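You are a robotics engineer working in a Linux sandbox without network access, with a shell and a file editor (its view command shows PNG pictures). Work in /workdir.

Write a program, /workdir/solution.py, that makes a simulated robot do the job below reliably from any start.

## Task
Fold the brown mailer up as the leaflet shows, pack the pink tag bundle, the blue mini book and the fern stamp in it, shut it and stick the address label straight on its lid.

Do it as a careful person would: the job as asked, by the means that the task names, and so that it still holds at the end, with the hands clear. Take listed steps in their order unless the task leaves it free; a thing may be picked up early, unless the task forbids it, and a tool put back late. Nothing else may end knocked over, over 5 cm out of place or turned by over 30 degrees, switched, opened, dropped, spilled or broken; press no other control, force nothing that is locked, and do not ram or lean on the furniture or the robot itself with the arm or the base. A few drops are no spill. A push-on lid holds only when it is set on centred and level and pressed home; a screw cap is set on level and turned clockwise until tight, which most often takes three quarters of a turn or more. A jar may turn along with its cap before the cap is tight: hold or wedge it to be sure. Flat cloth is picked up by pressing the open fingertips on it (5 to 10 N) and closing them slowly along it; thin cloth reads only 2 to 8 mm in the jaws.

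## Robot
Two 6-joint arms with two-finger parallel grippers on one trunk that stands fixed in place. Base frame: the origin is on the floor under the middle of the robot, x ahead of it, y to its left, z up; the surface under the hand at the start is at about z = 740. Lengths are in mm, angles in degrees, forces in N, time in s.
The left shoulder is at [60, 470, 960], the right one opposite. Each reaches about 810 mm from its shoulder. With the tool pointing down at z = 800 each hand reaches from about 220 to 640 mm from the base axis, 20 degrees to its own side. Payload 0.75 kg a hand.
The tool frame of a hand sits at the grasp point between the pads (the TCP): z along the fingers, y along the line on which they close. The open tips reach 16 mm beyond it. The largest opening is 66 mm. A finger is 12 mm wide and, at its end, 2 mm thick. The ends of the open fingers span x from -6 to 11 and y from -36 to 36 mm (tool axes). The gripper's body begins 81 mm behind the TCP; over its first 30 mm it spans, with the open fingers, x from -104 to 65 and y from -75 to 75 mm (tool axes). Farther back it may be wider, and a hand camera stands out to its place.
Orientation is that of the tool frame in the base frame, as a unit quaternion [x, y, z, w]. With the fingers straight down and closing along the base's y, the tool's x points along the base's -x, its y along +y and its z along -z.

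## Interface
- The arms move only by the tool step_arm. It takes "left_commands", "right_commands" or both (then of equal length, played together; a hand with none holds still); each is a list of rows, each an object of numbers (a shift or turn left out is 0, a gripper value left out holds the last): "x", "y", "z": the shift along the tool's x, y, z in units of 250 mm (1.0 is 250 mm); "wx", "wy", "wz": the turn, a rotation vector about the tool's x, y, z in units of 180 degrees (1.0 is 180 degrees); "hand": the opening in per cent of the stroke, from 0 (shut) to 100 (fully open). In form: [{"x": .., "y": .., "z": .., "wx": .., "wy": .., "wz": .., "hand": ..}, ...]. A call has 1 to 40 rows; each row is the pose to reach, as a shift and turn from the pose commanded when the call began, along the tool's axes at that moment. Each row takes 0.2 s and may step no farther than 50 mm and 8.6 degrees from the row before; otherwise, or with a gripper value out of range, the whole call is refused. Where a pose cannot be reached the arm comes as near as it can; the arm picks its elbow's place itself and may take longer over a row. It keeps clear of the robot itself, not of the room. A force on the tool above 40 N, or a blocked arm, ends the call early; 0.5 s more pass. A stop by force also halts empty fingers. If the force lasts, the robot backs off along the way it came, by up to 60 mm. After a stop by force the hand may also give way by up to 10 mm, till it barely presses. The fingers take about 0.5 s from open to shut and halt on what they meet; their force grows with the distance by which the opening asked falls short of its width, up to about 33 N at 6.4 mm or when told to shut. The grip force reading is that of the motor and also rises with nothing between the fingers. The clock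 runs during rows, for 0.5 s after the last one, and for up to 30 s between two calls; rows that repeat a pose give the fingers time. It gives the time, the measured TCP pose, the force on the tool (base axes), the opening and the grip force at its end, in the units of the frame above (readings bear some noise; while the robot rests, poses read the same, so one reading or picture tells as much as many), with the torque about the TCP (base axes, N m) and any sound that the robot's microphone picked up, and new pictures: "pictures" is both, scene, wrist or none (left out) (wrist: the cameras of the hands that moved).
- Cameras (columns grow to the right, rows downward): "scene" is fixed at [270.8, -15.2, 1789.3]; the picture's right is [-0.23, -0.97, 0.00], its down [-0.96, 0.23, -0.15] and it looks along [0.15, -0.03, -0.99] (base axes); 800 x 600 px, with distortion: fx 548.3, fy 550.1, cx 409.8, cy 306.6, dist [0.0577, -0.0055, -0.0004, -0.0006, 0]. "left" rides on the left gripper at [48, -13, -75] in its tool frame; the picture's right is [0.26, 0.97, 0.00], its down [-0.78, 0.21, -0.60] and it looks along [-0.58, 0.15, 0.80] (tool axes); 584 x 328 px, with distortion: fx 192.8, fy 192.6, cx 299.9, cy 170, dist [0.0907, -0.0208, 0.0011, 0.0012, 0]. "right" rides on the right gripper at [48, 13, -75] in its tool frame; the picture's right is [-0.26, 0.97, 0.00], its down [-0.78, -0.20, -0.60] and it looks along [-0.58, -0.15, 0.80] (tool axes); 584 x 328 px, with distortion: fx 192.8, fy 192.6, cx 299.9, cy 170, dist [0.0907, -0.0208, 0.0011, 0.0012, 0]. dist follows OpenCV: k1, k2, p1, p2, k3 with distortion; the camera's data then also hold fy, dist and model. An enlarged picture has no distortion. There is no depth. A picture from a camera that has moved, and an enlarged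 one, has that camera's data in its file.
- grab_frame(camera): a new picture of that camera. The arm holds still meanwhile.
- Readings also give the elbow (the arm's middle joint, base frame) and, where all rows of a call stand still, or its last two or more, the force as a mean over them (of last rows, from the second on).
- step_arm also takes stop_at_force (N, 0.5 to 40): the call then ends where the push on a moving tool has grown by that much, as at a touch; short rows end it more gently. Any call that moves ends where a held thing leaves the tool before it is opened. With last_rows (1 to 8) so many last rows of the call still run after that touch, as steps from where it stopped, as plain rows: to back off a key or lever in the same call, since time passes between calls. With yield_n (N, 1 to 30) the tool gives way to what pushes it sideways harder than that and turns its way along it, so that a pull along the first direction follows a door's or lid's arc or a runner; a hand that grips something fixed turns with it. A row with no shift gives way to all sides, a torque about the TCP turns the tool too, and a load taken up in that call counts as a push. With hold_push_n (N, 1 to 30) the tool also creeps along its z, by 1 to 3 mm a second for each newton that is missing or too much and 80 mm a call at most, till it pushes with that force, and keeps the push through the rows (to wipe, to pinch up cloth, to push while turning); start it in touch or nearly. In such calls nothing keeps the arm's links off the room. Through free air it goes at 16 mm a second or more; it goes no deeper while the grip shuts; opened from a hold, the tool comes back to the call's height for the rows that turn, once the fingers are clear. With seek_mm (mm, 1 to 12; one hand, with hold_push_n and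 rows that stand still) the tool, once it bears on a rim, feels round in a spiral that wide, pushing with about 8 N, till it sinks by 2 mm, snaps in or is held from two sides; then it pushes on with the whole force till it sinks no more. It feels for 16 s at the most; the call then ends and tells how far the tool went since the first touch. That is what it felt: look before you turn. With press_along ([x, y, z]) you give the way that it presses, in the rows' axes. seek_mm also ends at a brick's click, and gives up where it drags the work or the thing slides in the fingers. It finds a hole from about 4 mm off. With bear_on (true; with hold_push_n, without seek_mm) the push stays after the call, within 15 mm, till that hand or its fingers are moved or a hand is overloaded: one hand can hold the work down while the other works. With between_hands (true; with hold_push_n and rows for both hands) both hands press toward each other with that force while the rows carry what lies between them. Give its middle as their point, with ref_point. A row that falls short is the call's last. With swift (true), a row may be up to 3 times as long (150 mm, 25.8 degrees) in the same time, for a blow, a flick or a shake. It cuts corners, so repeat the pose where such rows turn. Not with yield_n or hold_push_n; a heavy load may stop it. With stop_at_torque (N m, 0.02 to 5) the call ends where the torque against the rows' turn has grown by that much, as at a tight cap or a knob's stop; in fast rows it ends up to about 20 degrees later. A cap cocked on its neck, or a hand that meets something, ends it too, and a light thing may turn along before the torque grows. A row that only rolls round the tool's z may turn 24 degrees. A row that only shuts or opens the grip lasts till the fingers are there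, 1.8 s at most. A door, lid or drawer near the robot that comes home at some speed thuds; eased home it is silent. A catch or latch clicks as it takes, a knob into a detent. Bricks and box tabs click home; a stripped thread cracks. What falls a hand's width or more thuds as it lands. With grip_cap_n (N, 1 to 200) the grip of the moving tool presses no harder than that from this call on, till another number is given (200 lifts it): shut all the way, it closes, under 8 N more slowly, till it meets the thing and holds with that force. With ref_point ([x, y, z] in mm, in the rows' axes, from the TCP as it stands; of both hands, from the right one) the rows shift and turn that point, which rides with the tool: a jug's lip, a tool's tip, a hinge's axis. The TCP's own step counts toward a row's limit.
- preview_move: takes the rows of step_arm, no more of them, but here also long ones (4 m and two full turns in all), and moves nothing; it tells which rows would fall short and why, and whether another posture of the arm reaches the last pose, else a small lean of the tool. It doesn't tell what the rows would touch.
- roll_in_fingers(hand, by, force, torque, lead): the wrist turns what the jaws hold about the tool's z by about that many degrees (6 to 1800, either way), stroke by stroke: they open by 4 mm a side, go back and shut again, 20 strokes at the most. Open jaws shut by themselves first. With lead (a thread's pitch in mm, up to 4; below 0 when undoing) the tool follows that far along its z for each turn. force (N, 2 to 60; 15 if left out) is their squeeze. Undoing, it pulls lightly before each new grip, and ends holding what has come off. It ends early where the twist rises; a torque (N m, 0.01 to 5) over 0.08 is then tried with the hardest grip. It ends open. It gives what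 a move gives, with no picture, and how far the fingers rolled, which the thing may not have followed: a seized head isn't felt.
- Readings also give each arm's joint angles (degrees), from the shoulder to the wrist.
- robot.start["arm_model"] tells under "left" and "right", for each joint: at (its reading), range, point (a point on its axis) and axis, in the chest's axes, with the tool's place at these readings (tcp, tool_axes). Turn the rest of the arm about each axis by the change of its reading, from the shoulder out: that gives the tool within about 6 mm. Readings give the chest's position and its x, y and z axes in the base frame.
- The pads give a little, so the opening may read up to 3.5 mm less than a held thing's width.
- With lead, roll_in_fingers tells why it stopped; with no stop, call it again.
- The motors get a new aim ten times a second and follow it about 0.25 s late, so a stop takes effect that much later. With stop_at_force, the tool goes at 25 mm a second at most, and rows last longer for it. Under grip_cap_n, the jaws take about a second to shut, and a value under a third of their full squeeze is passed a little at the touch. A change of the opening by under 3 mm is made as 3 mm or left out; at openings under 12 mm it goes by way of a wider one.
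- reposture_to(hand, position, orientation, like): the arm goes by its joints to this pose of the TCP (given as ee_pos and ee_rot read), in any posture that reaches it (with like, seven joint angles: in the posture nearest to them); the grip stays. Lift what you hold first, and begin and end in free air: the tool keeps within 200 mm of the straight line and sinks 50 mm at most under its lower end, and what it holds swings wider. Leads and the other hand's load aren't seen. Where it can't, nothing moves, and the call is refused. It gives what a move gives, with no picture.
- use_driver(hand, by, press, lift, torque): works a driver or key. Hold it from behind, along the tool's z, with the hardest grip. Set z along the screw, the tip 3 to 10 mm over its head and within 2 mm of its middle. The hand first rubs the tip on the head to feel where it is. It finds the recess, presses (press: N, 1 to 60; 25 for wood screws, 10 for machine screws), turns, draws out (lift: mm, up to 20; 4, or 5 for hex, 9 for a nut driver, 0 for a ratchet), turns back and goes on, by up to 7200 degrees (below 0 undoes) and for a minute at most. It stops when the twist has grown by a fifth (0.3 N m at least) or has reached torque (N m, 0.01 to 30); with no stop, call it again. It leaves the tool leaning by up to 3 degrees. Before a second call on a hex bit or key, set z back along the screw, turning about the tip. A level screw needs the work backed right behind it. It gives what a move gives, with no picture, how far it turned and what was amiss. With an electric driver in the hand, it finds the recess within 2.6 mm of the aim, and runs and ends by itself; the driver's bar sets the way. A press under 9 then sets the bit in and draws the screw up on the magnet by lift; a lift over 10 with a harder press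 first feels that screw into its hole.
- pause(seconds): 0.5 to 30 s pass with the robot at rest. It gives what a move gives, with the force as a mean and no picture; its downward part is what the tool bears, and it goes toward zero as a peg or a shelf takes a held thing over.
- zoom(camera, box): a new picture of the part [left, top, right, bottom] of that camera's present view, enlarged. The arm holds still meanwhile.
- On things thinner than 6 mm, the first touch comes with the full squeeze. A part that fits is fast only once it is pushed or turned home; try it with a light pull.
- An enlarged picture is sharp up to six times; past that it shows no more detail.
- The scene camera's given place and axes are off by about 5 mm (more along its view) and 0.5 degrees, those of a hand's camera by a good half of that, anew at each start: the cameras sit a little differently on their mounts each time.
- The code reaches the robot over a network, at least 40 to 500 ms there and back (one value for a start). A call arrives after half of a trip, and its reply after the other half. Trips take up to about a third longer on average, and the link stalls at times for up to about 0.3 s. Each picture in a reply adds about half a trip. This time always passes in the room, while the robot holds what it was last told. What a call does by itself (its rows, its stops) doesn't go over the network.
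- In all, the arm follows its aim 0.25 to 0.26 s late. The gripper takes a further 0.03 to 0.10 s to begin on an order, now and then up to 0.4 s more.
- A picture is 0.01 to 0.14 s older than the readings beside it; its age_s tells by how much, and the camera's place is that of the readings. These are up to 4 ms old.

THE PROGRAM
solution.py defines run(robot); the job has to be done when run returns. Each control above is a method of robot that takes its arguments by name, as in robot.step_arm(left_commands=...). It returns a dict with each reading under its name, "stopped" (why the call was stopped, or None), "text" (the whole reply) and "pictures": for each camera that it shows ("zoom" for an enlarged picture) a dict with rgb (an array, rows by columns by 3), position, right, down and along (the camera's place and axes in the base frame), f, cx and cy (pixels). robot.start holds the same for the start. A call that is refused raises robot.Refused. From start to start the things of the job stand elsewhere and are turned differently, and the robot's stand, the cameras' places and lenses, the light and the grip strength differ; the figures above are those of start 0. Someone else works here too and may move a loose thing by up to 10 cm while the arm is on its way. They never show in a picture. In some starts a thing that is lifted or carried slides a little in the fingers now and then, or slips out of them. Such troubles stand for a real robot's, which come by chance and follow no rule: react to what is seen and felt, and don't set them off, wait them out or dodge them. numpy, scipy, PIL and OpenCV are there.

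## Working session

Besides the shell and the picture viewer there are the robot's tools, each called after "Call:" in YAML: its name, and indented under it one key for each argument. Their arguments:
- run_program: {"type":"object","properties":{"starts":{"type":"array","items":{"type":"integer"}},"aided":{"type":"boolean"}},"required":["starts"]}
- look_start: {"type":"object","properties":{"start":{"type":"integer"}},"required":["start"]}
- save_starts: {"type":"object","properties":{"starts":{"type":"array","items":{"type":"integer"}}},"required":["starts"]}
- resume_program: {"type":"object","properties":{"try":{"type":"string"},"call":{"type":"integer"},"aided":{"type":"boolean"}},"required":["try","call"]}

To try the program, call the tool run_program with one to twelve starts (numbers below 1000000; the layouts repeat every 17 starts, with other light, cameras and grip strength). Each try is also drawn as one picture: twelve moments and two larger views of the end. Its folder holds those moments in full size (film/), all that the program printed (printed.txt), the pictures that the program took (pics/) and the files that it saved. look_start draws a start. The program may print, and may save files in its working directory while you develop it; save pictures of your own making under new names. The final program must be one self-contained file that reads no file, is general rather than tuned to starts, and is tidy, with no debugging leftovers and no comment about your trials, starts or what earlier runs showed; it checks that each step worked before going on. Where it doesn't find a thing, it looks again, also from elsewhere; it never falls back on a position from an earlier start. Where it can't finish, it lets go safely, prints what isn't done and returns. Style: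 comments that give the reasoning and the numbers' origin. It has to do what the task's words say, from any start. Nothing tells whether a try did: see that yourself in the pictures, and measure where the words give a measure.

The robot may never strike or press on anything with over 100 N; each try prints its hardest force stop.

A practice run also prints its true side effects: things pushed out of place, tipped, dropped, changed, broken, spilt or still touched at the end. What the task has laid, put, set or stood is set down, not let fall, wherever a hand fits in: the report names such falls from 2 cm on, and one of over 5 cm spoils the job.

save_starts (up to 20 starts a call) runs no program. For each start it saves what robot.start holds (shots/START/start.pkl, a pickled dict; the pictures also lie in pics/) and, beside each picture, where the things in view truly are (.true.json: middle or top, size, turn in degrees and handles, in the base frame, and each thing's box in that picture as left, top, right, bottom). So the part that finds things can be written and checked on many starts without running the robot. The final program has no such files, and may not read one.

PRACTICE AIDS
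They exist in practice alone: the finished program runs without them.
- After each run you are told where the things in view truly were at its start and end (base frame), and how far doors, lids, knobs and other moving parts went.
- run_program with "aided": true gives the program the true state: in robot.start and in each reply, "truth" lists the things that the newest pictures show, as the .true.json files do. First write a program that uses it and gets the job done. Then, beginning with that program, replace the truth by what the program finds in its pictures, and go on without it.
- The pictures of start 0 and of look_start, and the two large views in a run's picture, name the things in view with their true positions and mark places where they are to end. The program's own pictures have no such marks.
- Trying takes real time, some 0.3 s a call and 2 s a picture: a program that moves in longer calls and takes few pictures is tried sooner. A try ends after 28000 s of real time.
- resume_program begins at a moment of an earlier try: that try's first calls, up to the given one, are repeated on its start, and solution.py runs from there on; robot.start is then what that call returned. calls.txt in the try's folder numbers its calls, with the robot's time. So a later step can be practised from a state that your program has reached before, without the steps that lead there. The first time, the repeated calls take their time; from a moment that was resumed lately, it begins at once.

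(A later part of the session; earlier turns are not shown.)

```bash
cd /workdir; cat src/i_fold.py
```

```text
# ---------------------------------------------------------------- folding the box
# Where a fingertip pins the mailer down, how the hand stands (heading, tilt, roll), and the force.
STRIP_HOLD = ((-30, 205), (-90, 72, -90), 12)
EAR_HOLD = ((-10, 118), (-90, 86, 180), 10)
BOTTOM_HOLD = ((-25, 50), (-90, 86, 180), 14)
STRIPS = ('inner L', 'inner R')


def height(b, arm, name, edge):
    """How high a point on the edge of a panel is above the table."""
    return b.mailer.point(name, edge[0], arm.sign * edge[1])[2] - TABLE


def hook(b, arm, name, edge, inward, width, attitude, top, hold):
    """Lift the edge of a panel that lies flat, so that a finger can get under it afterwards.

    No finger is thin enough to slip under the card. So one slides along the mat up to the edge
    while the other hand pins the blank, and as long as it pushes toward the crease, friction
    lets it take the edge along on an arc. The panel keeps about a third of that bend.
    """
    other, push = b.other(arm), 7
    b.hold(other, *hold, force=18)
    R, d = b.aim(arm, *attitude), b.along(arm, *inward, 0)
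    foot = b.at(arm, *edge, 0)

    def finger(point, force=None):
        return lower_jaw(point, R), R, None, force
    b.enter(arm, [finger(foot)], 100)
    b.move({arm: [finger(foot - 5 * d + 90 * Z), finger(foot - 5 * d + 8 * Z)]})
    b.settle(arm)
    b.move({arm: [finger(foot - 5 * d, -3 * Z), ()]}, step=3)
    b.move({arm: [finger(foot, push * d - 3 * Z), (), ()], other: [(None, None, None, -3 * d - 18 * Z)]})
    # The edge slips off a finger that keeps moving, but stays on one that halts every few millimetres.
    for a in range(3, top + 1, 3):
        spoke = Z * sind(a) - d * cosd(a)
        b.move({arm: [finger(foot + width * d + 0.5 * Z + (width - 0.8) * spoke, -push * spoke)]})
    out = foot - 15 * d
    b.move({arm: [(arm.pose()[0], None, None, FREE), finger(out + (width * sind(top) + 5) * Z), finger(out + 100 * Z)],
            other: [(other.pose()[0], None, None, -10 * Z)]}, step=12)
    b.leave(arm)
    b.release(other)
    b.look({name: 0.55 * (top - 15)})


def raise_front(b):
    """Push the front wall up and over, far enough for it to spring back upright."""
    # From x = 395 on, the hand at the wall's edge clears the robot's platform.
    b.place(Site(b.things, (412, -10, 0), NAMES, dxs=(0, 10)), 15)
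    # Both hands reach farthest near the robot's middle line.
    arm, other, v = b.left, b.right, np.clip(10 - b.mailer.y, 28, 70)
    edge = (-134, v)
    if height(b, arm, 'front', edge) < 15:
        return hook(b, arm, 'front', edge, (1, 0), 72.5, (0, 77, -90), 48, ((38, -v), (-90, 55, -90)))
    b.hold(other, (40, 60), (-90, 55, -90))
    R, ahead, start = b.aim(arm, 0, 80, -90), b.mailer.R[:, 0], b.mailer.folds['front']

    def against(a):
        """At first the wall's edge rides on the finger; beyond upright the tip bears on its face."""
        r, off, past = (72, 0, 10 + a / 8) if a < 90 else (55, 2.5, 0)
        spoke, normal = Z * sind(a) - ahead * cosd(a), ahead * sind(a) + Z * cosd(a)
        point = b.at(arm, -61.5, max(v, 45), CARD / 2) + r * spoke - off * normal + past * R[:, 2]
        return lower_jaw(point, R), R, None, resistance(a, 180) / r * normal + ahead * max(0, 1 - a / 90)
    # The jaws' play takes 8 degrees off the bend; a second go adds what the first fell short by.
    top = b.bent['front'] = min(163, b.bent['front'] + (88 - start) / 0.64 if start > 70 else overbend(88) + 8)
    before = against(start)[0] - 8 * ahead
    b.enter(arm, [(before, R), against(top)], 100)
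    b.move({arm: [(before + 80 * Z,), (before,)]})
    b.move({arm: [against(a) for a in np.linspace(start, 86, 12)]}, step=6)
    b.move({arm: [against(a) for a in np.linspace(95, top, 7)]}, step=10)
    b.settle(arm)
    b.wait(12)
    b.move({arm: [(against(a)[0], R, None, FREE) for a in (140, 125, 110, 96, 70)]}, step=10)
    b.leave(arm, against(70)[0] + 70 * Z)
    b.release(other)
    b.look({'front': 86, 'front ear L': -15, 'front ear R': -15})


def raise_back(b):
    """Raise the back wall by a wing of the lid, which keeps the lid in line with the wall."""
    # At x = 322 the lid is within reach, and a hand at the side walls still clears the platform.
    b.place(Site(b.things, (322, -10, 1), [name for name in NAMES if not name.startswith('front')]), 20)
    arm = b.left if b.mailer.y > -40 else b.right
    other, name, edge = b.other(arm), named('wing', arm), (200, 145.2)
    if height(b, arm, name, edge) < 7:
        return hook(b, arm, name, edge, (0, -1), 63.5, (-90, 68, -90), 30, ((200, 20), None))

    def grip(wall, lid, wing, opening=0):
        """The lower finger lies under the wing, 38 mm from its crease."""
        R, t = b.panel(name, {'back': wall, 'lid': lid, name: wing})
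        return (R @ vec(200, arm.sign * 119.7, JAW * opening or CARD / 2) + t,
                R @ pointing(-90 * arm.sign, 0, -90 * arm.sign), opening)
    top = 159       # with the give of lid and wing this bends the wall to about 145 degrees

    def over(wall):
        """The lid is held back a little so that it passes above the front wall."""
        part = (wall - 76) / (top - 76)
        return grip(wall, -7 - 23 * part, -6 - 4 * part)
    b.hold(other, (-15, 45), (-90, 66))
    folds = b.mailer.folds
    if folds['back'] < 15:
        R = b.aim(arm, -90, 42, -90)
        under = [(lower_jaw(b.at(arm, 200, v, w), R), R) for v, w in ((160, 70), (155, 8), (150, 3.5), (120, 3.5))]
        b.enter(arm, [*under, grip(0, 0, 40), over(76), over(top), over(104)], 100)
        b.move({arm: under[:2]})
        b.settle(arm)
        b.move({arm: under[2:]}, step=5)
        b.move({arm: [grip(0, 0, 38, 100), grip(8, 4, 36, 100), grip(16, 8, 30, 100)]}, step=8)
        b.move({arm: [grip(16, 8, 30, opening) for opening in (80, 60, 40, 25, 12, 0, 0, 0, 0)]})
        rise = [grip(a, 12 - a / 4, 39.6 - 0.6 * a) for a in range(20, 77, 8)]
    else:
        tip, R, _ = grip(folds['back'], folds['lid'], folds[name])
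        b.enter(arm, [(tip, R), over(76), over(top), over(104)], 60)
        b.move({arm: [(tip - 70 * R[:, 2],), (tip,)]})
        b.grip(arm, 200)
        rise = [over(a) for a in np.linspace(min(folds['back'] + 5, 76), 76, 6)]
    if not 0.8 < arm.width < 7:
        raise Failed('the wing is not between the jaws')
    b.move({arm: rise}, step=12)
    # The wall is about to sweep over the bottom, so the other hand moves out to the strip.
    b.release(other)
    b.press({other: b.spot(other, *STRIP_HOLD[:2])}, 7)
    b.duty[other] = 'strip'

    def bend(angles):
        return [(*over(a), resistance(a, 180) / 73 * b.along(arm, -sind(a), 0, cosd(a)) - Z) for a in angles]
    b.move({arm: bend(np.linspace(83, top, 12)), other: [(None, None, None, b.along(arm, 1.5, 0, -7))]}, step=12,
           grip_cap_n=14)
    b.settle(arm)
    b.wait(12)
    b.move({arm: [(*over(a), FREE) for a in np.linspace(top - 10, 104, 5)]}, step=12)
    b.ungrip(arm, 100)
    tip, R, _ = over(104)
    b.leave(arm, tip - 45 * R[:, 2], tip - 45 * R[:, 2] + 90 * Z)
    b.release(other)
    b.look({'back': 86, 'lid': -6, name: 0})


def bend_back(b):
    """Press the back wall over with the fingertips: through the lid it cannot be bent far enough to stay."""
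    b.place(Site(b.things, (322, -10, 1), STRIPS), 40)
    start = b.mailer.folds['back'] - 3
    top = b.bent['back'] = b.bent['back'] + 5

    def against(arm, a, off=3, out=0):
        """The fingers come round the ear from behind, and stand up as the wall goes down."""
        heading, tilt, r = [np.interp(a, (85, 110, 150), values) for values in
                            ((-135, -133, -125), (22, 34, 60), (58, 56, 54))]
        point = b.mailer.copy({'back': a}).point('back', 61.5 + r, arm.sign * 72, -off)
        return point + b.along(arm, 0, out, out / 2), b.aim(arm, heading, tilt)

    def poses(arm):
        return [against(arm, start, 26, 105), against(arm, start, 26)] + [against(arm, a) for a in (start, 110, top)]
    arm = max(b.arms, key=lambda arm: arm.posture_for(poses(arm))[0])
    b.hold(b.other(arm), *STRIP_HOLD)
    b.enter(arm, poses(arm), 0)
    b.move({arm: poses(arm)[:3]})
    # Past 137 degrees the ears bear on the side strips, and the wall takes a much harder push.
    b.move({arm: [(*against(arm, a), None, np.interp(a, (95, 137, 150), (0, 2.5, 6)) * b.along(arm, -sind(a), 0, cosd(a)))
                  for a in np.linspace(start, top, 12)]}, step=6)
    b.settle(arm)
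    b.wait(12)
    b.move({arm: [(*against(arm, a), None, FREE) for a in np.linspace(top - 8, 82, 9)]
            + [against(arm, 82, 26), against(arm, 82, 26, 105)]}, step=8)
    b.leave(arm)
    b.release(b.other(arm))
    b.look({'back': 91, 'lid': -3, 'back ear L': -15, 'back ear R': -15})


def hold_for_ear(b, arm):
    """The hand that comes behind the right back ear needs room beside the feeder."""
    b.place(Site(b.things, (322, -5, 1), STRIPS, high=((60, 170, -262, -200),)), 26)
    b.hold(b.other(arm), *EAR_HOLD)


def fold_back_ear(b, arm):
    """Push a back ear round with the fingertips; the wing above it leaves no room for a grip."""
    name = named('back ear', arm)
    hold_for_ear(b, arm)
    start = b.mailer.folds[name]
    top = b.bent[name] = min(162, b.bent[name] + (89 - start) / 0.64 if start > 70 else overbend(89) + 6)

    def behind(a, off=4, back=0):
        """Steep at first, to keep the camera above the feeder; then flat and low, under the wing.

        The push makes the wall lean back by some degrees.
        """
        heading, tilt, w, lean = [np.interp(a, (0, 30, 60, 90, 120, 155), values) for values in (
            (-105, -95, -85, -84, -82, -77), (52, 43, 38, 36, 32, 31), (32, 32, 30, 27, 23, 22), (0, 0, 2, 4, 5, 5))]
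        R, wall = b.aim(arm, heading, tilt), min(b.mailer.folds['back'], 90 - lean)
        return b.mailer.copy({name: a, 'back': wall}).point(name, 61.5 + w, arm.sign * 137.7, -off) - back * R[:, 2], R
    b.enter(arm, [behind(a) for a in (start, 60, top, 80)], 0)
    b.move({arm: [(behind(start, 16, 40)[0] + 70 * Z * (start < 40),), behind(start, 16, 18), behind(start, 16)]})
    b.settle(arm)
    b.move({arm: [(*behind(a), None, resistance(a, 68) / 48 * unit(behind(a + 1)[0] - behind(a)[0]))
                  for a in np.linspace(start, top, 12)]}, step=8)
    b.settle(arm)
    b.wait(12)
    b.move({arm: [(*behind(a), None, FREE) for a in np.linspace(top - 8, 80, 6)] + [behind(80, 8, 80)]}, step=12)
    b.leave(arm)
    b.look({name: 89, 'back': 84})


def fold_front_ear(b, arm):
    """Take a front ear between the jaws, which keeps its wall from leaning, and overbend it."""
    name = named('front ear', arm)
    hold_for_ear(b, arm)
    start, leaning = b.mailer.folds[name] + 8, b.mailer.folds['front']

    def grip(a, opening=0):
        R, t = b.panel(name, {name: a, 'front': np.interp(a, (start, start + 40), (leaning, 87))})
        z, x = vec(sind(80), -arm.sign * cosd(80), 0), vec(cosd(80), arm.sign * sind(80), 0)
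        return R @ vec(-103.5, arm.sign * 132.7, CARD / 2) + t, R @ axes(z, np.cross(z, x)), opening
    tip, R, _ = grip(start)
    top = b.bent[name] = min(160, b.bent[name] + (97 - start) / 0.64 if start > 78 else overbend(89) + 3)
    # At the end of the arc the wrist may run out of roll; the jaws then stay a little behind the ear.
    turned = arm.choose(top - np.arange(0, 16, 3), lambda top: [grip(a) for a in (start, 100, top)])
    b.enter(arm, [grip(a) for a in (start, 100, turned, 90)], 55)
    b.move({arm: [(tip - 60 * R[:, 2] + 60 * Z,), (tip - 60 * R[:, 2],), (tip,)]})
    b.settle(arm)
    b.move({arm: [grip(start, opening) for opening in (50, 30, 15, 0, 0, 0)]})
    if not 0.8 < arm.width < 7:
        raise Failed('the ear is not between the jaws')
    b.move({arm: [(grip(a)[0], grip(min(a, turned))[1]) for a in np.linspace(start, top, 14)[1:]]}, step=12)
    b.settle(arm)
    b.wait(12)
    b.move({arm: [grip(a) for a in np.linspace(top - 16, 90, 6)]}, step=12)
    b.ungrip(arm, 40)
    tip, R, _ = grip(90)
    b.leave(arm, tip - 60 * R[:, 2], tip - 60 * R[:, 2] + 60 * Z)
    b.look({name: 89, 'front': 87})


def leaning_wall(b):
    """Below 85 degrees a wall lifts its ears into the side walls' way; beyond 90.5 it is in their way itself."""
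    return next((wall for wall in ('back', 'front') if abs(b.mailer.folds[wall] - 87.6) > 2.4), None)


def stand(b, arm, wall):
    """Set a wall to 88 degrees with the jaws loosely astride it: within some degrees a crease stays as it is put."""
    start, opening = b.mailer.folds[wall], 40
    name, point, z = {'back': (named('wing', arm), (200, 98), (-sind(25), -cosd(25))),
                      'front': ('front', (-125, 45), (sind(60), -cosd(60)))}[wall]

    def astride(a, lead=0, back=0):
        R, t = b.panel(name, {wall: a})
        fingers = vec(z[0], arm.sign * z[1], 0)
        tool = R @ axes(fingers, Z)
        return (R @ (vec(point[0], arm.sign * point[1], CARD / 2 + lead) - back * fingers) + t,
                tool @ turn(180 * Z) if tool[2, 0] > 0 else tool)
    b.enter(arm, [astride(start, back=80), astride(start), astride(88)], opening)
    b.move({arm: [astride(start, back=80), astride(start)]}, step=15)
    b.move({arm: [astride(88, np.sign(88 - start) * (JAW * opening - CARD / 2))]}, step=2)
    b.settle(arm)
    b.move({arm: [astride(88), astride(88, back=80)]}, step=10)
    b.leave(arm)
    b.look({wall: 88, 'lid': b.mailer.folds['lid']})


def curl_strip(b, arm):
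    """Get a finger under a side strip, grip its end and crease the outer wall by standing it up."""
    outer, top, inner = (named(part, arm) for part in ('outer', 'top', 'inner'))

    def grip(a, bend, opening=0):
        R, t = b.panel(inner, {outer: a, top: 8, inner: bend})
        return (R @ vec(-33, arm.sign * 211.1, JAW * opening or CARD / 2) + t,
                R @ pointing(-90 * arm.sign, 0, -90 * arm.sign), opening)
    R = b.aim(arm, -90, 55, -90)
    under = [(lower_jaw(b.at(arm, -33, v, w), R), R) for v, w in ((258, 70), (252, 9), (248, 4), (228, 5), (212, 18))]
    b.enter(arm, [*under, grip(45, 26), grip(91, 5), grip(55, 15)], 100)
    b.move({arm: under[:2]})
    b.settle(arm)
    b.move({arm: under[2:] + [grip(2, 45, 100)]}, step=8)
    b.move({arm: [grip(2, 45, opening) for opening in (80, 60, 40, 25, 12, 0, 0, 0, 0)]})
    if not 0.8 < arm.width < 7:
        raise Failed('the side strip is not between the jaws')
    b.move({arm: [grip(a, 47 - 0.46 * a) for a in np.linspace(15, 91, 6)]}, step=10)
    b.wait(6)
    b.move({arm: [grip(75, 10), grip(55, 15)]}, step=12)
    b.ungrip(arm, 50)
    tip, R, _ = grip(55, 15)
    b.leave(arm, tip - 55 * R[:, 2], b.at(arm, -33, 250, 130))
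    b.look({outer: 50, top: 5, inner: 20})


def astride(b, arm, v, w, tilt, opening, finger=1, skew=0):
    """A pose with the jaws across a side wall and the outer (1) or inner (-1) fingertip at v, w."""
    R = b.aim(arm, skew - 90, tilt, 90)
    inward = R[:, 1] * np.sign(R[:, 1] @ b.along(arm, 0, -1, 0))
    return b.at(arm, -10, v, w) + finger * JAW * opening * inward, R, opening


def roll_strip(b, arm):
    """Roll the strip over the ears and squeeze the double wall until its tabs click into the bottom."""
    outer, top, inner = (named(part, arm) for part in ('outer', 'top', 'inner'))
    # The inner finger pushes a straight strip up, rides over it and draws its end down; the outer one then
    # backs the wall. A strip that has been rolled before hangs over the ears, and the outer finger alone stands it up.
    straight = [(*pose, -1) for pose in (
        (200, 170, 85, 60), (200, 70, 82, 60), (165, 70, 80, 60), (125, 80, 76, 80), (101, 83, 74, 100),
        (92, 81, 73, 100), (88, 75, 72, 100), (83, 74, 71, 100), (68, 78, 66, 100), (48, 80, 61, 100))]
    rolled = [(*pose, 100, 1) for pose in ((185, 130, 74), (180, 60, 70), (148, 51, 62), (124, 55, 62), (110, 58, 63),
                                           (96, 55, 64))]
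    backed = [(96, 45, 64, 100, 1), (96, 30, 72, 92, 1)]
    way = (rolled if b.mailer.folds[top] + b.mailer.folds[inner] > 55 else straight) + backed
    square = astride(b, arm, 90, 20, 89, 0)

    def skewed(way):
        return arm.choose([[astride(b, arm, *pose, skew) for pose in way] for skew in range(0, 30, 4)],
                          lambda path: path + [square])
    path = skewed(way)
    b.enter(arm, path + [square], path[0][2])
    b.move({arm: path[:2]})
    b.move({arm: path[2:5]}, step=8)
    b.settle(arm)
    b.move({arm: path[5:8]}, step=2)
    b.move({arm: path[7:]}, step=8)
    b.release(b.other(arm))
    b.look({outer: 88, top: 75, inner: 45})
    heard = b.clicks
    for attempt in range(5):
        b.move({arm: [astride(b, arm, 96, 29, 82, 67), astride(b, arm, 96, 22, 89, 50)]}, step=6)
        b.settle(arm)
        b.move({arm: [astride(b, arm, 90, 20, 84 if attempt else 89, 0)] + [()] * 5}, step=6, grip_cap_n=30)
        # Three layers of card read under 10.2 mm: the tabs are then over their slots, and the fingers rub them in.
        for depth, force in ((0, 8), (2, 14), (4, 20)):
            if b.clicks < heard + 2 and arm.width < 10.2 and arm.pose()[0][2] > TABLE + 16:
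                b.move({arm: [(*astride(b, arm, 90, 20 - depth, 89, 0), -force * Z), (), ()]}, step=3, grip_cap_n=10)
        if b.clicks > heard:
            b.mailer.folds.update({outer: 90, top: 82, inner: 98})
            b.duty[arm] = 'side wall'
            b.locked.add(arm)
            return b.look()
        # Where the tabs have stalled on the bottom, each fresh squeeze sets the creases a little further.
        shut = arm.width < 10.2
        b.move({arm: [(None, None, None, FREE), astride(b, arm, 96, 30, 80, 80), (), ()]})
        b.look({top: 60, inner: 80})
        if shut and attempt:
            break
    # The strip's spring would lift the box along with the fingers, so the box is held while they leave.
    b.move({arm: skewed(rolled + backed)[-1:]}, step=8)
    b.look({outer: 80, top: 50, inner: 70})
    b.hold(b.other(arm), *BOTTOM_HOLD)
    b.move({arm: skewed(rolled + backed)[::-1]}, step=8, partly=True)
    b.leave(arm)
    b.look({outer: 51, top: 40, inner: 50})


def side_site(b):
    """Where the mailer leaves room for the work on the next side strip, or for what follows the last."""
    if not b.locked:
        return Site(b.things, (322, np.clip(b.mailer.y, -30, 30), 0), STRIPS, low=((-55, 10, 246, 285),))
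    if len(b.locked) == 1:
        return Site(b.things, (330, 25, 0), ('bottom', 'outer R', 'inner R'), high=((-60, 15, -350, -246),))
    return Site(b.things, HOME, ('bottom',))


def build_side(b, arm):
    """Take the next step with a side strip."""
    inner, edge = named('inner', arm), (-10, 243.4)
    if height(b, arm, inner, edge) < 12 and b.mailer.folds[named('outer', arm)] < 25:
        b.place(side_site(b), 26)
        return hook(b, arm, inner, edge, (0, -1), 74, (-90, 68, -90), 54, ((-12, 50), BOTTOM_HOLD[1]))
    if b.mailer.folds[named('outer', arm)] < 25:
        b.hold(b.other(arm), *BOTTOM_HOLD)
        return curl_strip(b, arm)
    b.place(side_site(b), 60)
    for _ in range(3):
        if leaning_wall(b):
            stand(b, b.other(arm), leaning_wall(b))
    b.hold(b.other(arm), *BOTTOM_HOLD)
    roll_strip(b, arm)
    if arm in b.locked:
        b.carry(arm, side_site(b).goal)
        b.release(arm)
        b.look()


def fold_box(b):
    """The leaflet's first four steps: front and back wall, ears, outer walls, inner walls."""
    def fold(name):
        return b.mailer.folds[name]
    b.until(lambda: fold('front') > (75 if b.bent['front'] > 162 else 84.5), lambda: raise_front(b), 9)
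    b.until(lambda: fold('back') > 60, lambda: raise_back(b), 9)
    b.until(lambda: fold('back') > 86 or b.bent['back'] > 159, lambda: bend_back(b))
    for arm in b.arms:
        for name, step in ((named('back ear', arm), fold_back_ear), (named('front ear', arm), fold_front_ear)):
            b.until(lambda: fold(name) > (75 if b.bent[name] > 159 else 84), lambda: step(b, arm), 5)
    for arm in b.arms:
        b.until(lambda: arm in b.locked, lambda: build_side(b, arm), 10)
```

```bash
cd /workdir; cat src/j_pack.py
```

```text
# ---------------------------------------------------------------- packing and shutting
def pack(b, name):
    """Lay one thing in the middle of the box, on top of those that are there."""
    arm = b.left
    b.release(arm)
    thing = find(b, name)
    if np.all(np.abs(b.mailer.local(thing.centre)[:2]) < (55, 80)):
        # It slipped out of the fingers over the box.
        return b.packed.append(name)

    def hand(heading):
        """Leaning by 8 degrees keeps the camera clear of the open lid."""
        return pointing(heading, 82, 180)

    def way_in():
        level = CARD + sum(ITEMS[done][2] for done in b.packed)
        return [(b.mailer.at(4, v, w), hand(b.mailer.yaw)) for v, w in ((190, 130), (0, 115), (0, level + 13), (0, level + 5))]

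    def way_up(flip):
        return [(thing.centre + (w - thing.size[2] / 2) * Z, hand(thing.yaw + flip)) for w in (120, 30, 5)]
    rating, q, flip = max(((*arm.posture_for(way_up(flip) + way_up(flip)[:1] + way_in()), flip) for flip in (0, 180)),
                          key=lambda option: option[0])
    if rating < -2:
        raise Failed('the %s is out of reach' % name)
    b.repose(arm, q)
    b.duty[arm], arm.opening = 'working', min(100, (thing.size[1] + 20) / (2 * JAW))
    b.move({arm: [(way_up(flip)[0][0] - 50 * Z,)]})
    thing = inspect(b, arm, name, thing)
    if not thing:
        raise Failed('the %s has moved' % name)
    above, near, down = way_up(flip)
    b.move({arm: [near]})
    b.settle(arm)
    b.move({arm: [down]}, step=8)
    b.settle(arm)
    b.grip(arm, 8)

    def held():
        # The pads give by up to 3.5 mm.
        if not -5 < arm.width - thing.size[1] < 4:
            raise Failed('the %s is not between the jaws' % name)
    held()
    arm.carrying = True
    b.move({arm: [above] + way_in()[:1]}, step=20)
    held()
    b.look()
    _, over, near, down = way_in()
    b.move({arm: [over]}, step=20)
    b.settle(arm)
    held()
    b.move({arm: [near]}, step=12)
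    b.settle(arm)
    b.move({arm: [down, (None, None, None, -2 * Z), ()]}, step=4)
    held()
    arm.carrying = False
    b.ungrip(arm, (thing.size[1] + 10) / (2 * JAW))
    b.leave(arm, over[0], way_in()[0][0])
    b.packed.append(name)


def fold_flap(b):
    """Crease the tuck flap no further than tucking needs: its spring is what holds the lid shut."""
    arm = b.left
    b.clamp(b.right, Mailer(*HOME) if b.mailer.apart(Mailer(*HOME)) > 15 else None)

    def grip(a, flip, opening=0, back=0):
        R, t = b.panel('flap', {'flap': a})
        z = vec(-sind(15), -cosd(15), 0)
        return R @ (vec(300, 62, CARD / 2) - back * z) + t, R @ axes(z, flip * Z), opening
    start, top = b.mailer.folds['flap'], 112
    flip = max((1, -1), key=lambda flip: arm.posture_for(
        [grip(start, flip, back=90)] + [grip(a, flip) for a in (start, 55, top)])[0])
    b.enter(arm, [grip(start, flip, back=90)] + [grip(a, flip) for a in (start, 55, top, 62)], 60)
    b.move({arm: [grip(start, flip, 60, back) for back in (90, 30, 0)]})
    b.settle(arm)
    b.move({arm: [grip(start, flip, opening) for opening in (40, 20, 0, 0, 0)]})
    if not 0.8 < arm.width < 7:
        raise Failed('the flap is not between the jaws')
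    b.move({arm: [grip(a, flip) for a in np.linspace(start, top, 13)[1:]]}, step=12)
    b.settle(arm)
    b.move({arm: [grip(a, flip) for a in np.linspace(top - 10, 62, 5)]}, step=12)
    b.ungrip(arm, 40)
    b.leave(arm, grip(62, flip, back=90)[0])
    b.look({'flap': 60, 'lid': b.mailer.folds['lid']})


def fold_wing(b, arm):
    """Push a wing round with one finger, then squeeze it flat on the lid so that it stays past square."""
    name = named('wing', arm)
    b.clamp(b.other(arm))
    lid, t = b.panel('lid', {})
    R = lid @ axes(vec(-sind(25), -arm.sign * cosd(25), 0), Z)
    R = R @ turn(180 * Z) if R[2, 0] > 0 else R

    def behind(a, out=0, push=False):
        """The front finger behind the wing; while pushing it leads by what the lid and the arm give."""
        r = np.interp(a, (0, 60, 90, 140), (52, 54, 50, 45))
        lead, force = np.interp(a, (-15, 15, 60, 100), (0, 7, 7, 0)), np.interp(a, (-15, 15, 140), (0, 0.8, 1.2))
        point = vec(194, arm.sign * (81.7 + r * cosd(a) + out), CARD / 2 + r * sind(a) + push * lead - 100 * JAW)
        return lid @ point + t, R, 100, push * force * lid @ vec(0, -arm.sign * sind(a), cosd(a))
    start = min(b.mailer.folds[name], 90) - 15
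    sweep = [behind(a, push=True) for a in np.linspace(start, 135, 11)[1:]]
    b.enter(arm, sweep, 100)
    b.move({arm: [behind(start, 70), behind(start)]})
    b.settle(arm)
    b.move({arm: sweep}, step=10)
    flat = lid @ vec(194, arm.sign * 42, 1.5 * CARD) + t
    b.move({arm: [(flat, R, 30, FREE), (flat, R, 0), (), ()]}, step=6, grip_cap_n=6)
    b.wait(3)
    if not 4 < arm.width < 14:
        raise Failed('wing and lid are not between the jaws')
    b.ungrip(arm, 30)
    b.move({arm: [behind(135), behind(110), behind(90), behind(90, 70)]}, step=12)
    b.leave(arm)
    b.look({name: 100, 'lid': b.mailer.folds['lid']})


def shut_lid(b):
    """One hand spans lid and flap, swings them down and tucks the flap in behind the front wall."""
    arm = b.right
    b.steady(b.left)

    def lid_spot(a, r, off=0):
        return b.mailer.copy({'lid': a}).point('lid', 255 - r, -25, -off)

    def span(rear, front, tilt):
        d = (rear - front) @ b.mailer.R
        R = b.mailer.R @ turn(Y * np.degrees(np.arctan2(-d[2], d[0]))) @ pointing(90, tilt)
        return (rear + front) / 2, R, min(100, np.linalg.norm(d) / (2 * JAW))

    def both(a, flap, r, off=0, tilt=66):
        """One fingertip on the lid, r from the flap's crease, and one on the flap."""
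        return span(lid_spot(a, r, off), b.mailer.copy({'lid': a, 'flap': flap}).point('flap', 295, -25, 0), tilt)

    def lid_only(a, r):
        return span(lid_spot(a, r), lid_spot(a, r) - b.mailer.R @ vec(66, 0, 6), 66)
    start = b.mailer.folds['lid']
    swing = [both(a, 86 + a / 5, 12 + a * a / 90) for a in (10, 25, 40, 48) if a > start + 4]
    # The open lid is at the end of the arm's reach, and leaning toward the shoulder gains some.
    first = arm.choose([both(start, 86 + start / 5, 12 + max(start, 0) ** 2 / 90, 8, tilt) for tilt in (66, 60, 54, 48)],
                       lambda pose: [(pose[0] + 42 * Z, pose[1]), pose])
    b.enter(arm, [(first[0] + 42 * Z, first[1]), first, *swing, both(66, 120, 40), lid_only(90, 25)], first[2])
    b.move({arm: [(b.at(arm, 20, 200, 235),), (first[0] + 42 * Z,)]})
    b.settle(arm)
    b.move({arm: [first] + swing}, step=8)
    b.settle(arm)
    # The flap must be at 106 degrees as it passes the front wall; the jaws' play takes up the rest.
    tuck = [both(50, 108, 40), both(50, 124, 38), ()] + [both(a, 124, 38) for a in (55, 60, 66)]
    b.move({arm: tuck + [both(66, 100, 40), lid_only(67, 38)]}, step=5)
    b.look({'lid': 67, 'flap': 105})
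    if b.mailer.point('flap', 320, 0) @ b.mailer.R[:, 0] < b.mailer.point('front', -134, 0) @ b.mailer.R[:, 0]:
        raise Failed('the flap is outside the front wall')
    b.move({arm: [lid_only(72, 35), lid_only(80, 30), lid_only(88, 25)]}, step=5)
    b.move({arm: [(*lid_only(90, 25), -8 * Z), (), ()]}, step=3)
    b.leave(arm, lid_only(90, 25)[0] + 100 * Z)
    b.release(b.left)
    b.look({'lid': 91, 'flap': 88})


def shut_box(b):
    b.look()
    b.until(lambda: b.mailer.folds['flap'] > 45, lambda: fold_flap(b))
    for arm in b.arms:
        b.until(lambda: b.mailer.folds[named('wing', arm)] > 88, lambda: fold_wing(b, arm))
    b.release(*b.arms)
    b.look()
    b.until(lambda: b.mailer.folds['lid'] > 86, lambda: shut_lid(b))


# ---------------------------------------------------------------- the label
LAYING = 50     # slope of the hand that lays the label, steep enough to keep it off the platform


def label_hand(heading, slope, swivel):
    """Jaws on the faces of a label that slopes down along its length; the fingers come in askew by swivel."""
    return pointing(heading, slope, 90) @ turn(Y * swivel)


def raised(length, angle, slope):
    """Where the fingertips are from the label's middle, when this much of its far 60 mm stands up at this angle.

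    The near 30 mm stay in line with the fingers, which hold 12 mm of them.
    """
    return vec(length - 15, 0, 0) + length * vec(-cosd(angle), 0, sind(angle)) + 18 * vec(-cosd(slope), 0, sind(slope))


def on_lid(b, u, w):
    """A point over the middle line of the label's place."""
    return b.mailer.at(u, LABEL_PLACE, LID_TOP + w)


def peel_label(b, arm):
    """Peel the label off the feeder by its free end; gives the swivel with which it is held."""
    label = find(b, 'label')

    def poses(slope, swivel):
        R, under = label_hand(label.yaw, slope, swivel), label.at(-27, 0)
        return [(p, R) for p in (under - 40 * R[:, 2] + 90 * Z, under - 40 * R[:, 2], under, under + 160 * Z)]

    def rating(choice):
        least, q = arm.posture_for(poses(*choice))
        for pose in poses(*choice) if least > 0 else ():
            q = arm.solve(*pose, q)
            least = min(least, arm.headroom(q) - 8)
        return min(least, 7)
    # Where the feeder stands near the robot's platform, the hand has to come more steeply.
    slope, swivel = max(((slope, swivel) for slope in (46, 54, 62) for swivel in (0, 14, -14)), key=rating)
    way = poses(slope, swivel)
    b.swing(arm, *way[0], way[1:])
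    b.duty[arm], arm.opening = 'working', 56
    b.move({arm: [way[1]]})
    b.settle(arm)
    label = inspect(b, arm, 'label', label)
    if not label:
        raise Failed('the label has moved')
    way = poses(slope, swivel)
    b.move({arm: way[1:3]}, step=8)
    b.settle(arm)
    # The hand rises as it shuts, so that the lower finger lifts the label's end without sliding on the glue.
    b.move({arm: [(None, None, 42), (), ()]})
    b.move({arm: [(label.at(*raised(0, 0, slope) * (1, 1, part)), None, 42 - 32 * part) for part in (0.25, 0.5, 0.75, 1)]})
    b.grip(arm, 10)
    b.move({arm: [(label.at(*raised(length, 36, slope)),) for length in (5, 10, 20, 30, 45, 60)]
            + [(label.at(*raised(60, 36, slope) + (-20, 0, 16)),)]}, step=4)
    b.move({arm: way[3:]}, step=15)
    return swivel


def label_in_hand(b, arm, swivel):
    """Show the label to the other hand's camera; gives how far it has slid along and across, and its true swivel."""
    other, heading = b.other(arm), 65
    b.swing(arm, on_lid(b, 0, 140) - 110 * Y, label_hand(heading, LAYING, swivel))
    b.watch(other)
    b.settle(arm)
    # The label sags by 5 degrees, and its middle is 33 mm beyond the fingertips.
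    (tip, R), plane = arm.pose(), turn(Z * heading) @ turn(Y * (LAYING + 5))
    middle = tip + 33 * plane[:, 0]
    shot = close_up(b, other, middle + 70 * np.array([X, Z, -X, -Z]))
    score, shift, skew = recognise(shot, shot.view(None), 'label', middle, plane, 20, 0.7, range(-25, 26))
    if score > CONVINCING:
        return turn(-skew * Z) @ (33 * X + shift) - 33 * X, swivel - skew * np.sign(R[2, 1])
    if arm.width < 0.25:
        raise Failed('the label is not in the hand')
    return np.zeros(3), swivel


def stick_label(b):
    """Set the label's far end down on the lid and lay the rest down from there."""
    arm, other = b.right, b.left
    swivel = peel_label(b, arm)
    b.look()
    slid, swivel = label_in_hand(b, arm, swivel)
    R, shift = label_hand(b.mailer.yaw, LAYING, swivel), b.mailer.R @ turn(Y * LAYING) @ slid
    b.swing(arm, on_lid(b, 0, 160), R, [(on_lid(b, u, w), R) for u, w in ((0, 70), (-27, 15), (-56, 13))])
    b.move({arm: [(on_lid(b, 0, 100),)]}, step=15)
    # Under its own weight the label hangs at 57 degrees.
    for angle, above in ((57, 8), (57, 0), (42, 0), (28, 0), (14, 0), (2, 0)):
        u, _, w = raised(60, angle, LAYING)
        b.move({arm: [(on_lid(b, u, w + above) - shift, R)]}, step=4)
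        b.settle(arm, within=2)
    # The other hand holds the label down while the finger slides out from under the glue.
    b.press({other: (on_lid(b, 26, 0), b.aim(other, -100, 54))}, 5)
    b.duty[other] = 'lid'
    b.ungrip(arm, 15)
    b.move({arm: [(on_lid(b, u, w) - shift,) for u, w in ((-32, 13), (-44, 12), (-56, 13))]}, step=3)
    b.leave(arm, on_lid(b, -60, 55), b.mailer.at(-50, -150, 150))
    b.stuck = True


def smooth_label(b):
    """Press the label down all over, two spots at a time, from the middle outward."""
    arm = b.left
    b.release(arm)
    b.look()
    meant = Thing(on_lid(b, 0, 0), b.mailer.yaw, SIZES['label'])
    label = inspect(b, None, 'label', meant) or inspect(b, arm, 'label', meant)
    if not label:
        raise Failed('the label is not in its place on the lid')
    print('The label lies %.0f degrees off straight.' % abs(label.yaw - meant.yaw))
    R = b.aim(arm, -90, 66)
    b.enter(arm, [(on_lid(b, 0, 5), R)], 0)
    b.move({arm: [(on_lid(b, 0, 55),)]})
    for v in (0, 21, -21):
        for u, opening in ((0, 40), (7, 100), (-7, 100)):
            spot = label.at(u, v, 1)
            b.move({arm: [(spot + 10 * Z, R, opening)]}, step=10)
            b.move({arm: [(spot,), (None, None, None, -6 * Z), (), (None, None, None, FREE), (spot + 10 * Z,)]}, step=4)
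    b.leave(arm, arm.pose()[0] + 60 * Z)


def run(robot):
    b = Bench(robot)
    steps = [('finding the things', survey), ('folding the mailer', fold_box),
             *[('packing the ' + name, lambda b, name=name: b.until(lambda: name in b.packed, lambda: pack(b, name), 6))
               for name in ITEMS],
             ('shutting the mailer', shut_box),
             ('sticking the label on', lambda b: b.until(lambda: b.stuck, lambda: stick_label(b))),
             ('smoothing the label', smooth_label)]
    for i, (_, step) in enumerate(steps):
        try:
            step(b)
        except (Failed, robot.Refused) as trouble:
            print('Stopped: %s. Not done: %s.' % (trouble, ', '.join(what for what, _ in steps[i:])))
            b.let_go()
            return
    print('The mailer is folded, packed, shut and labelled.')
```

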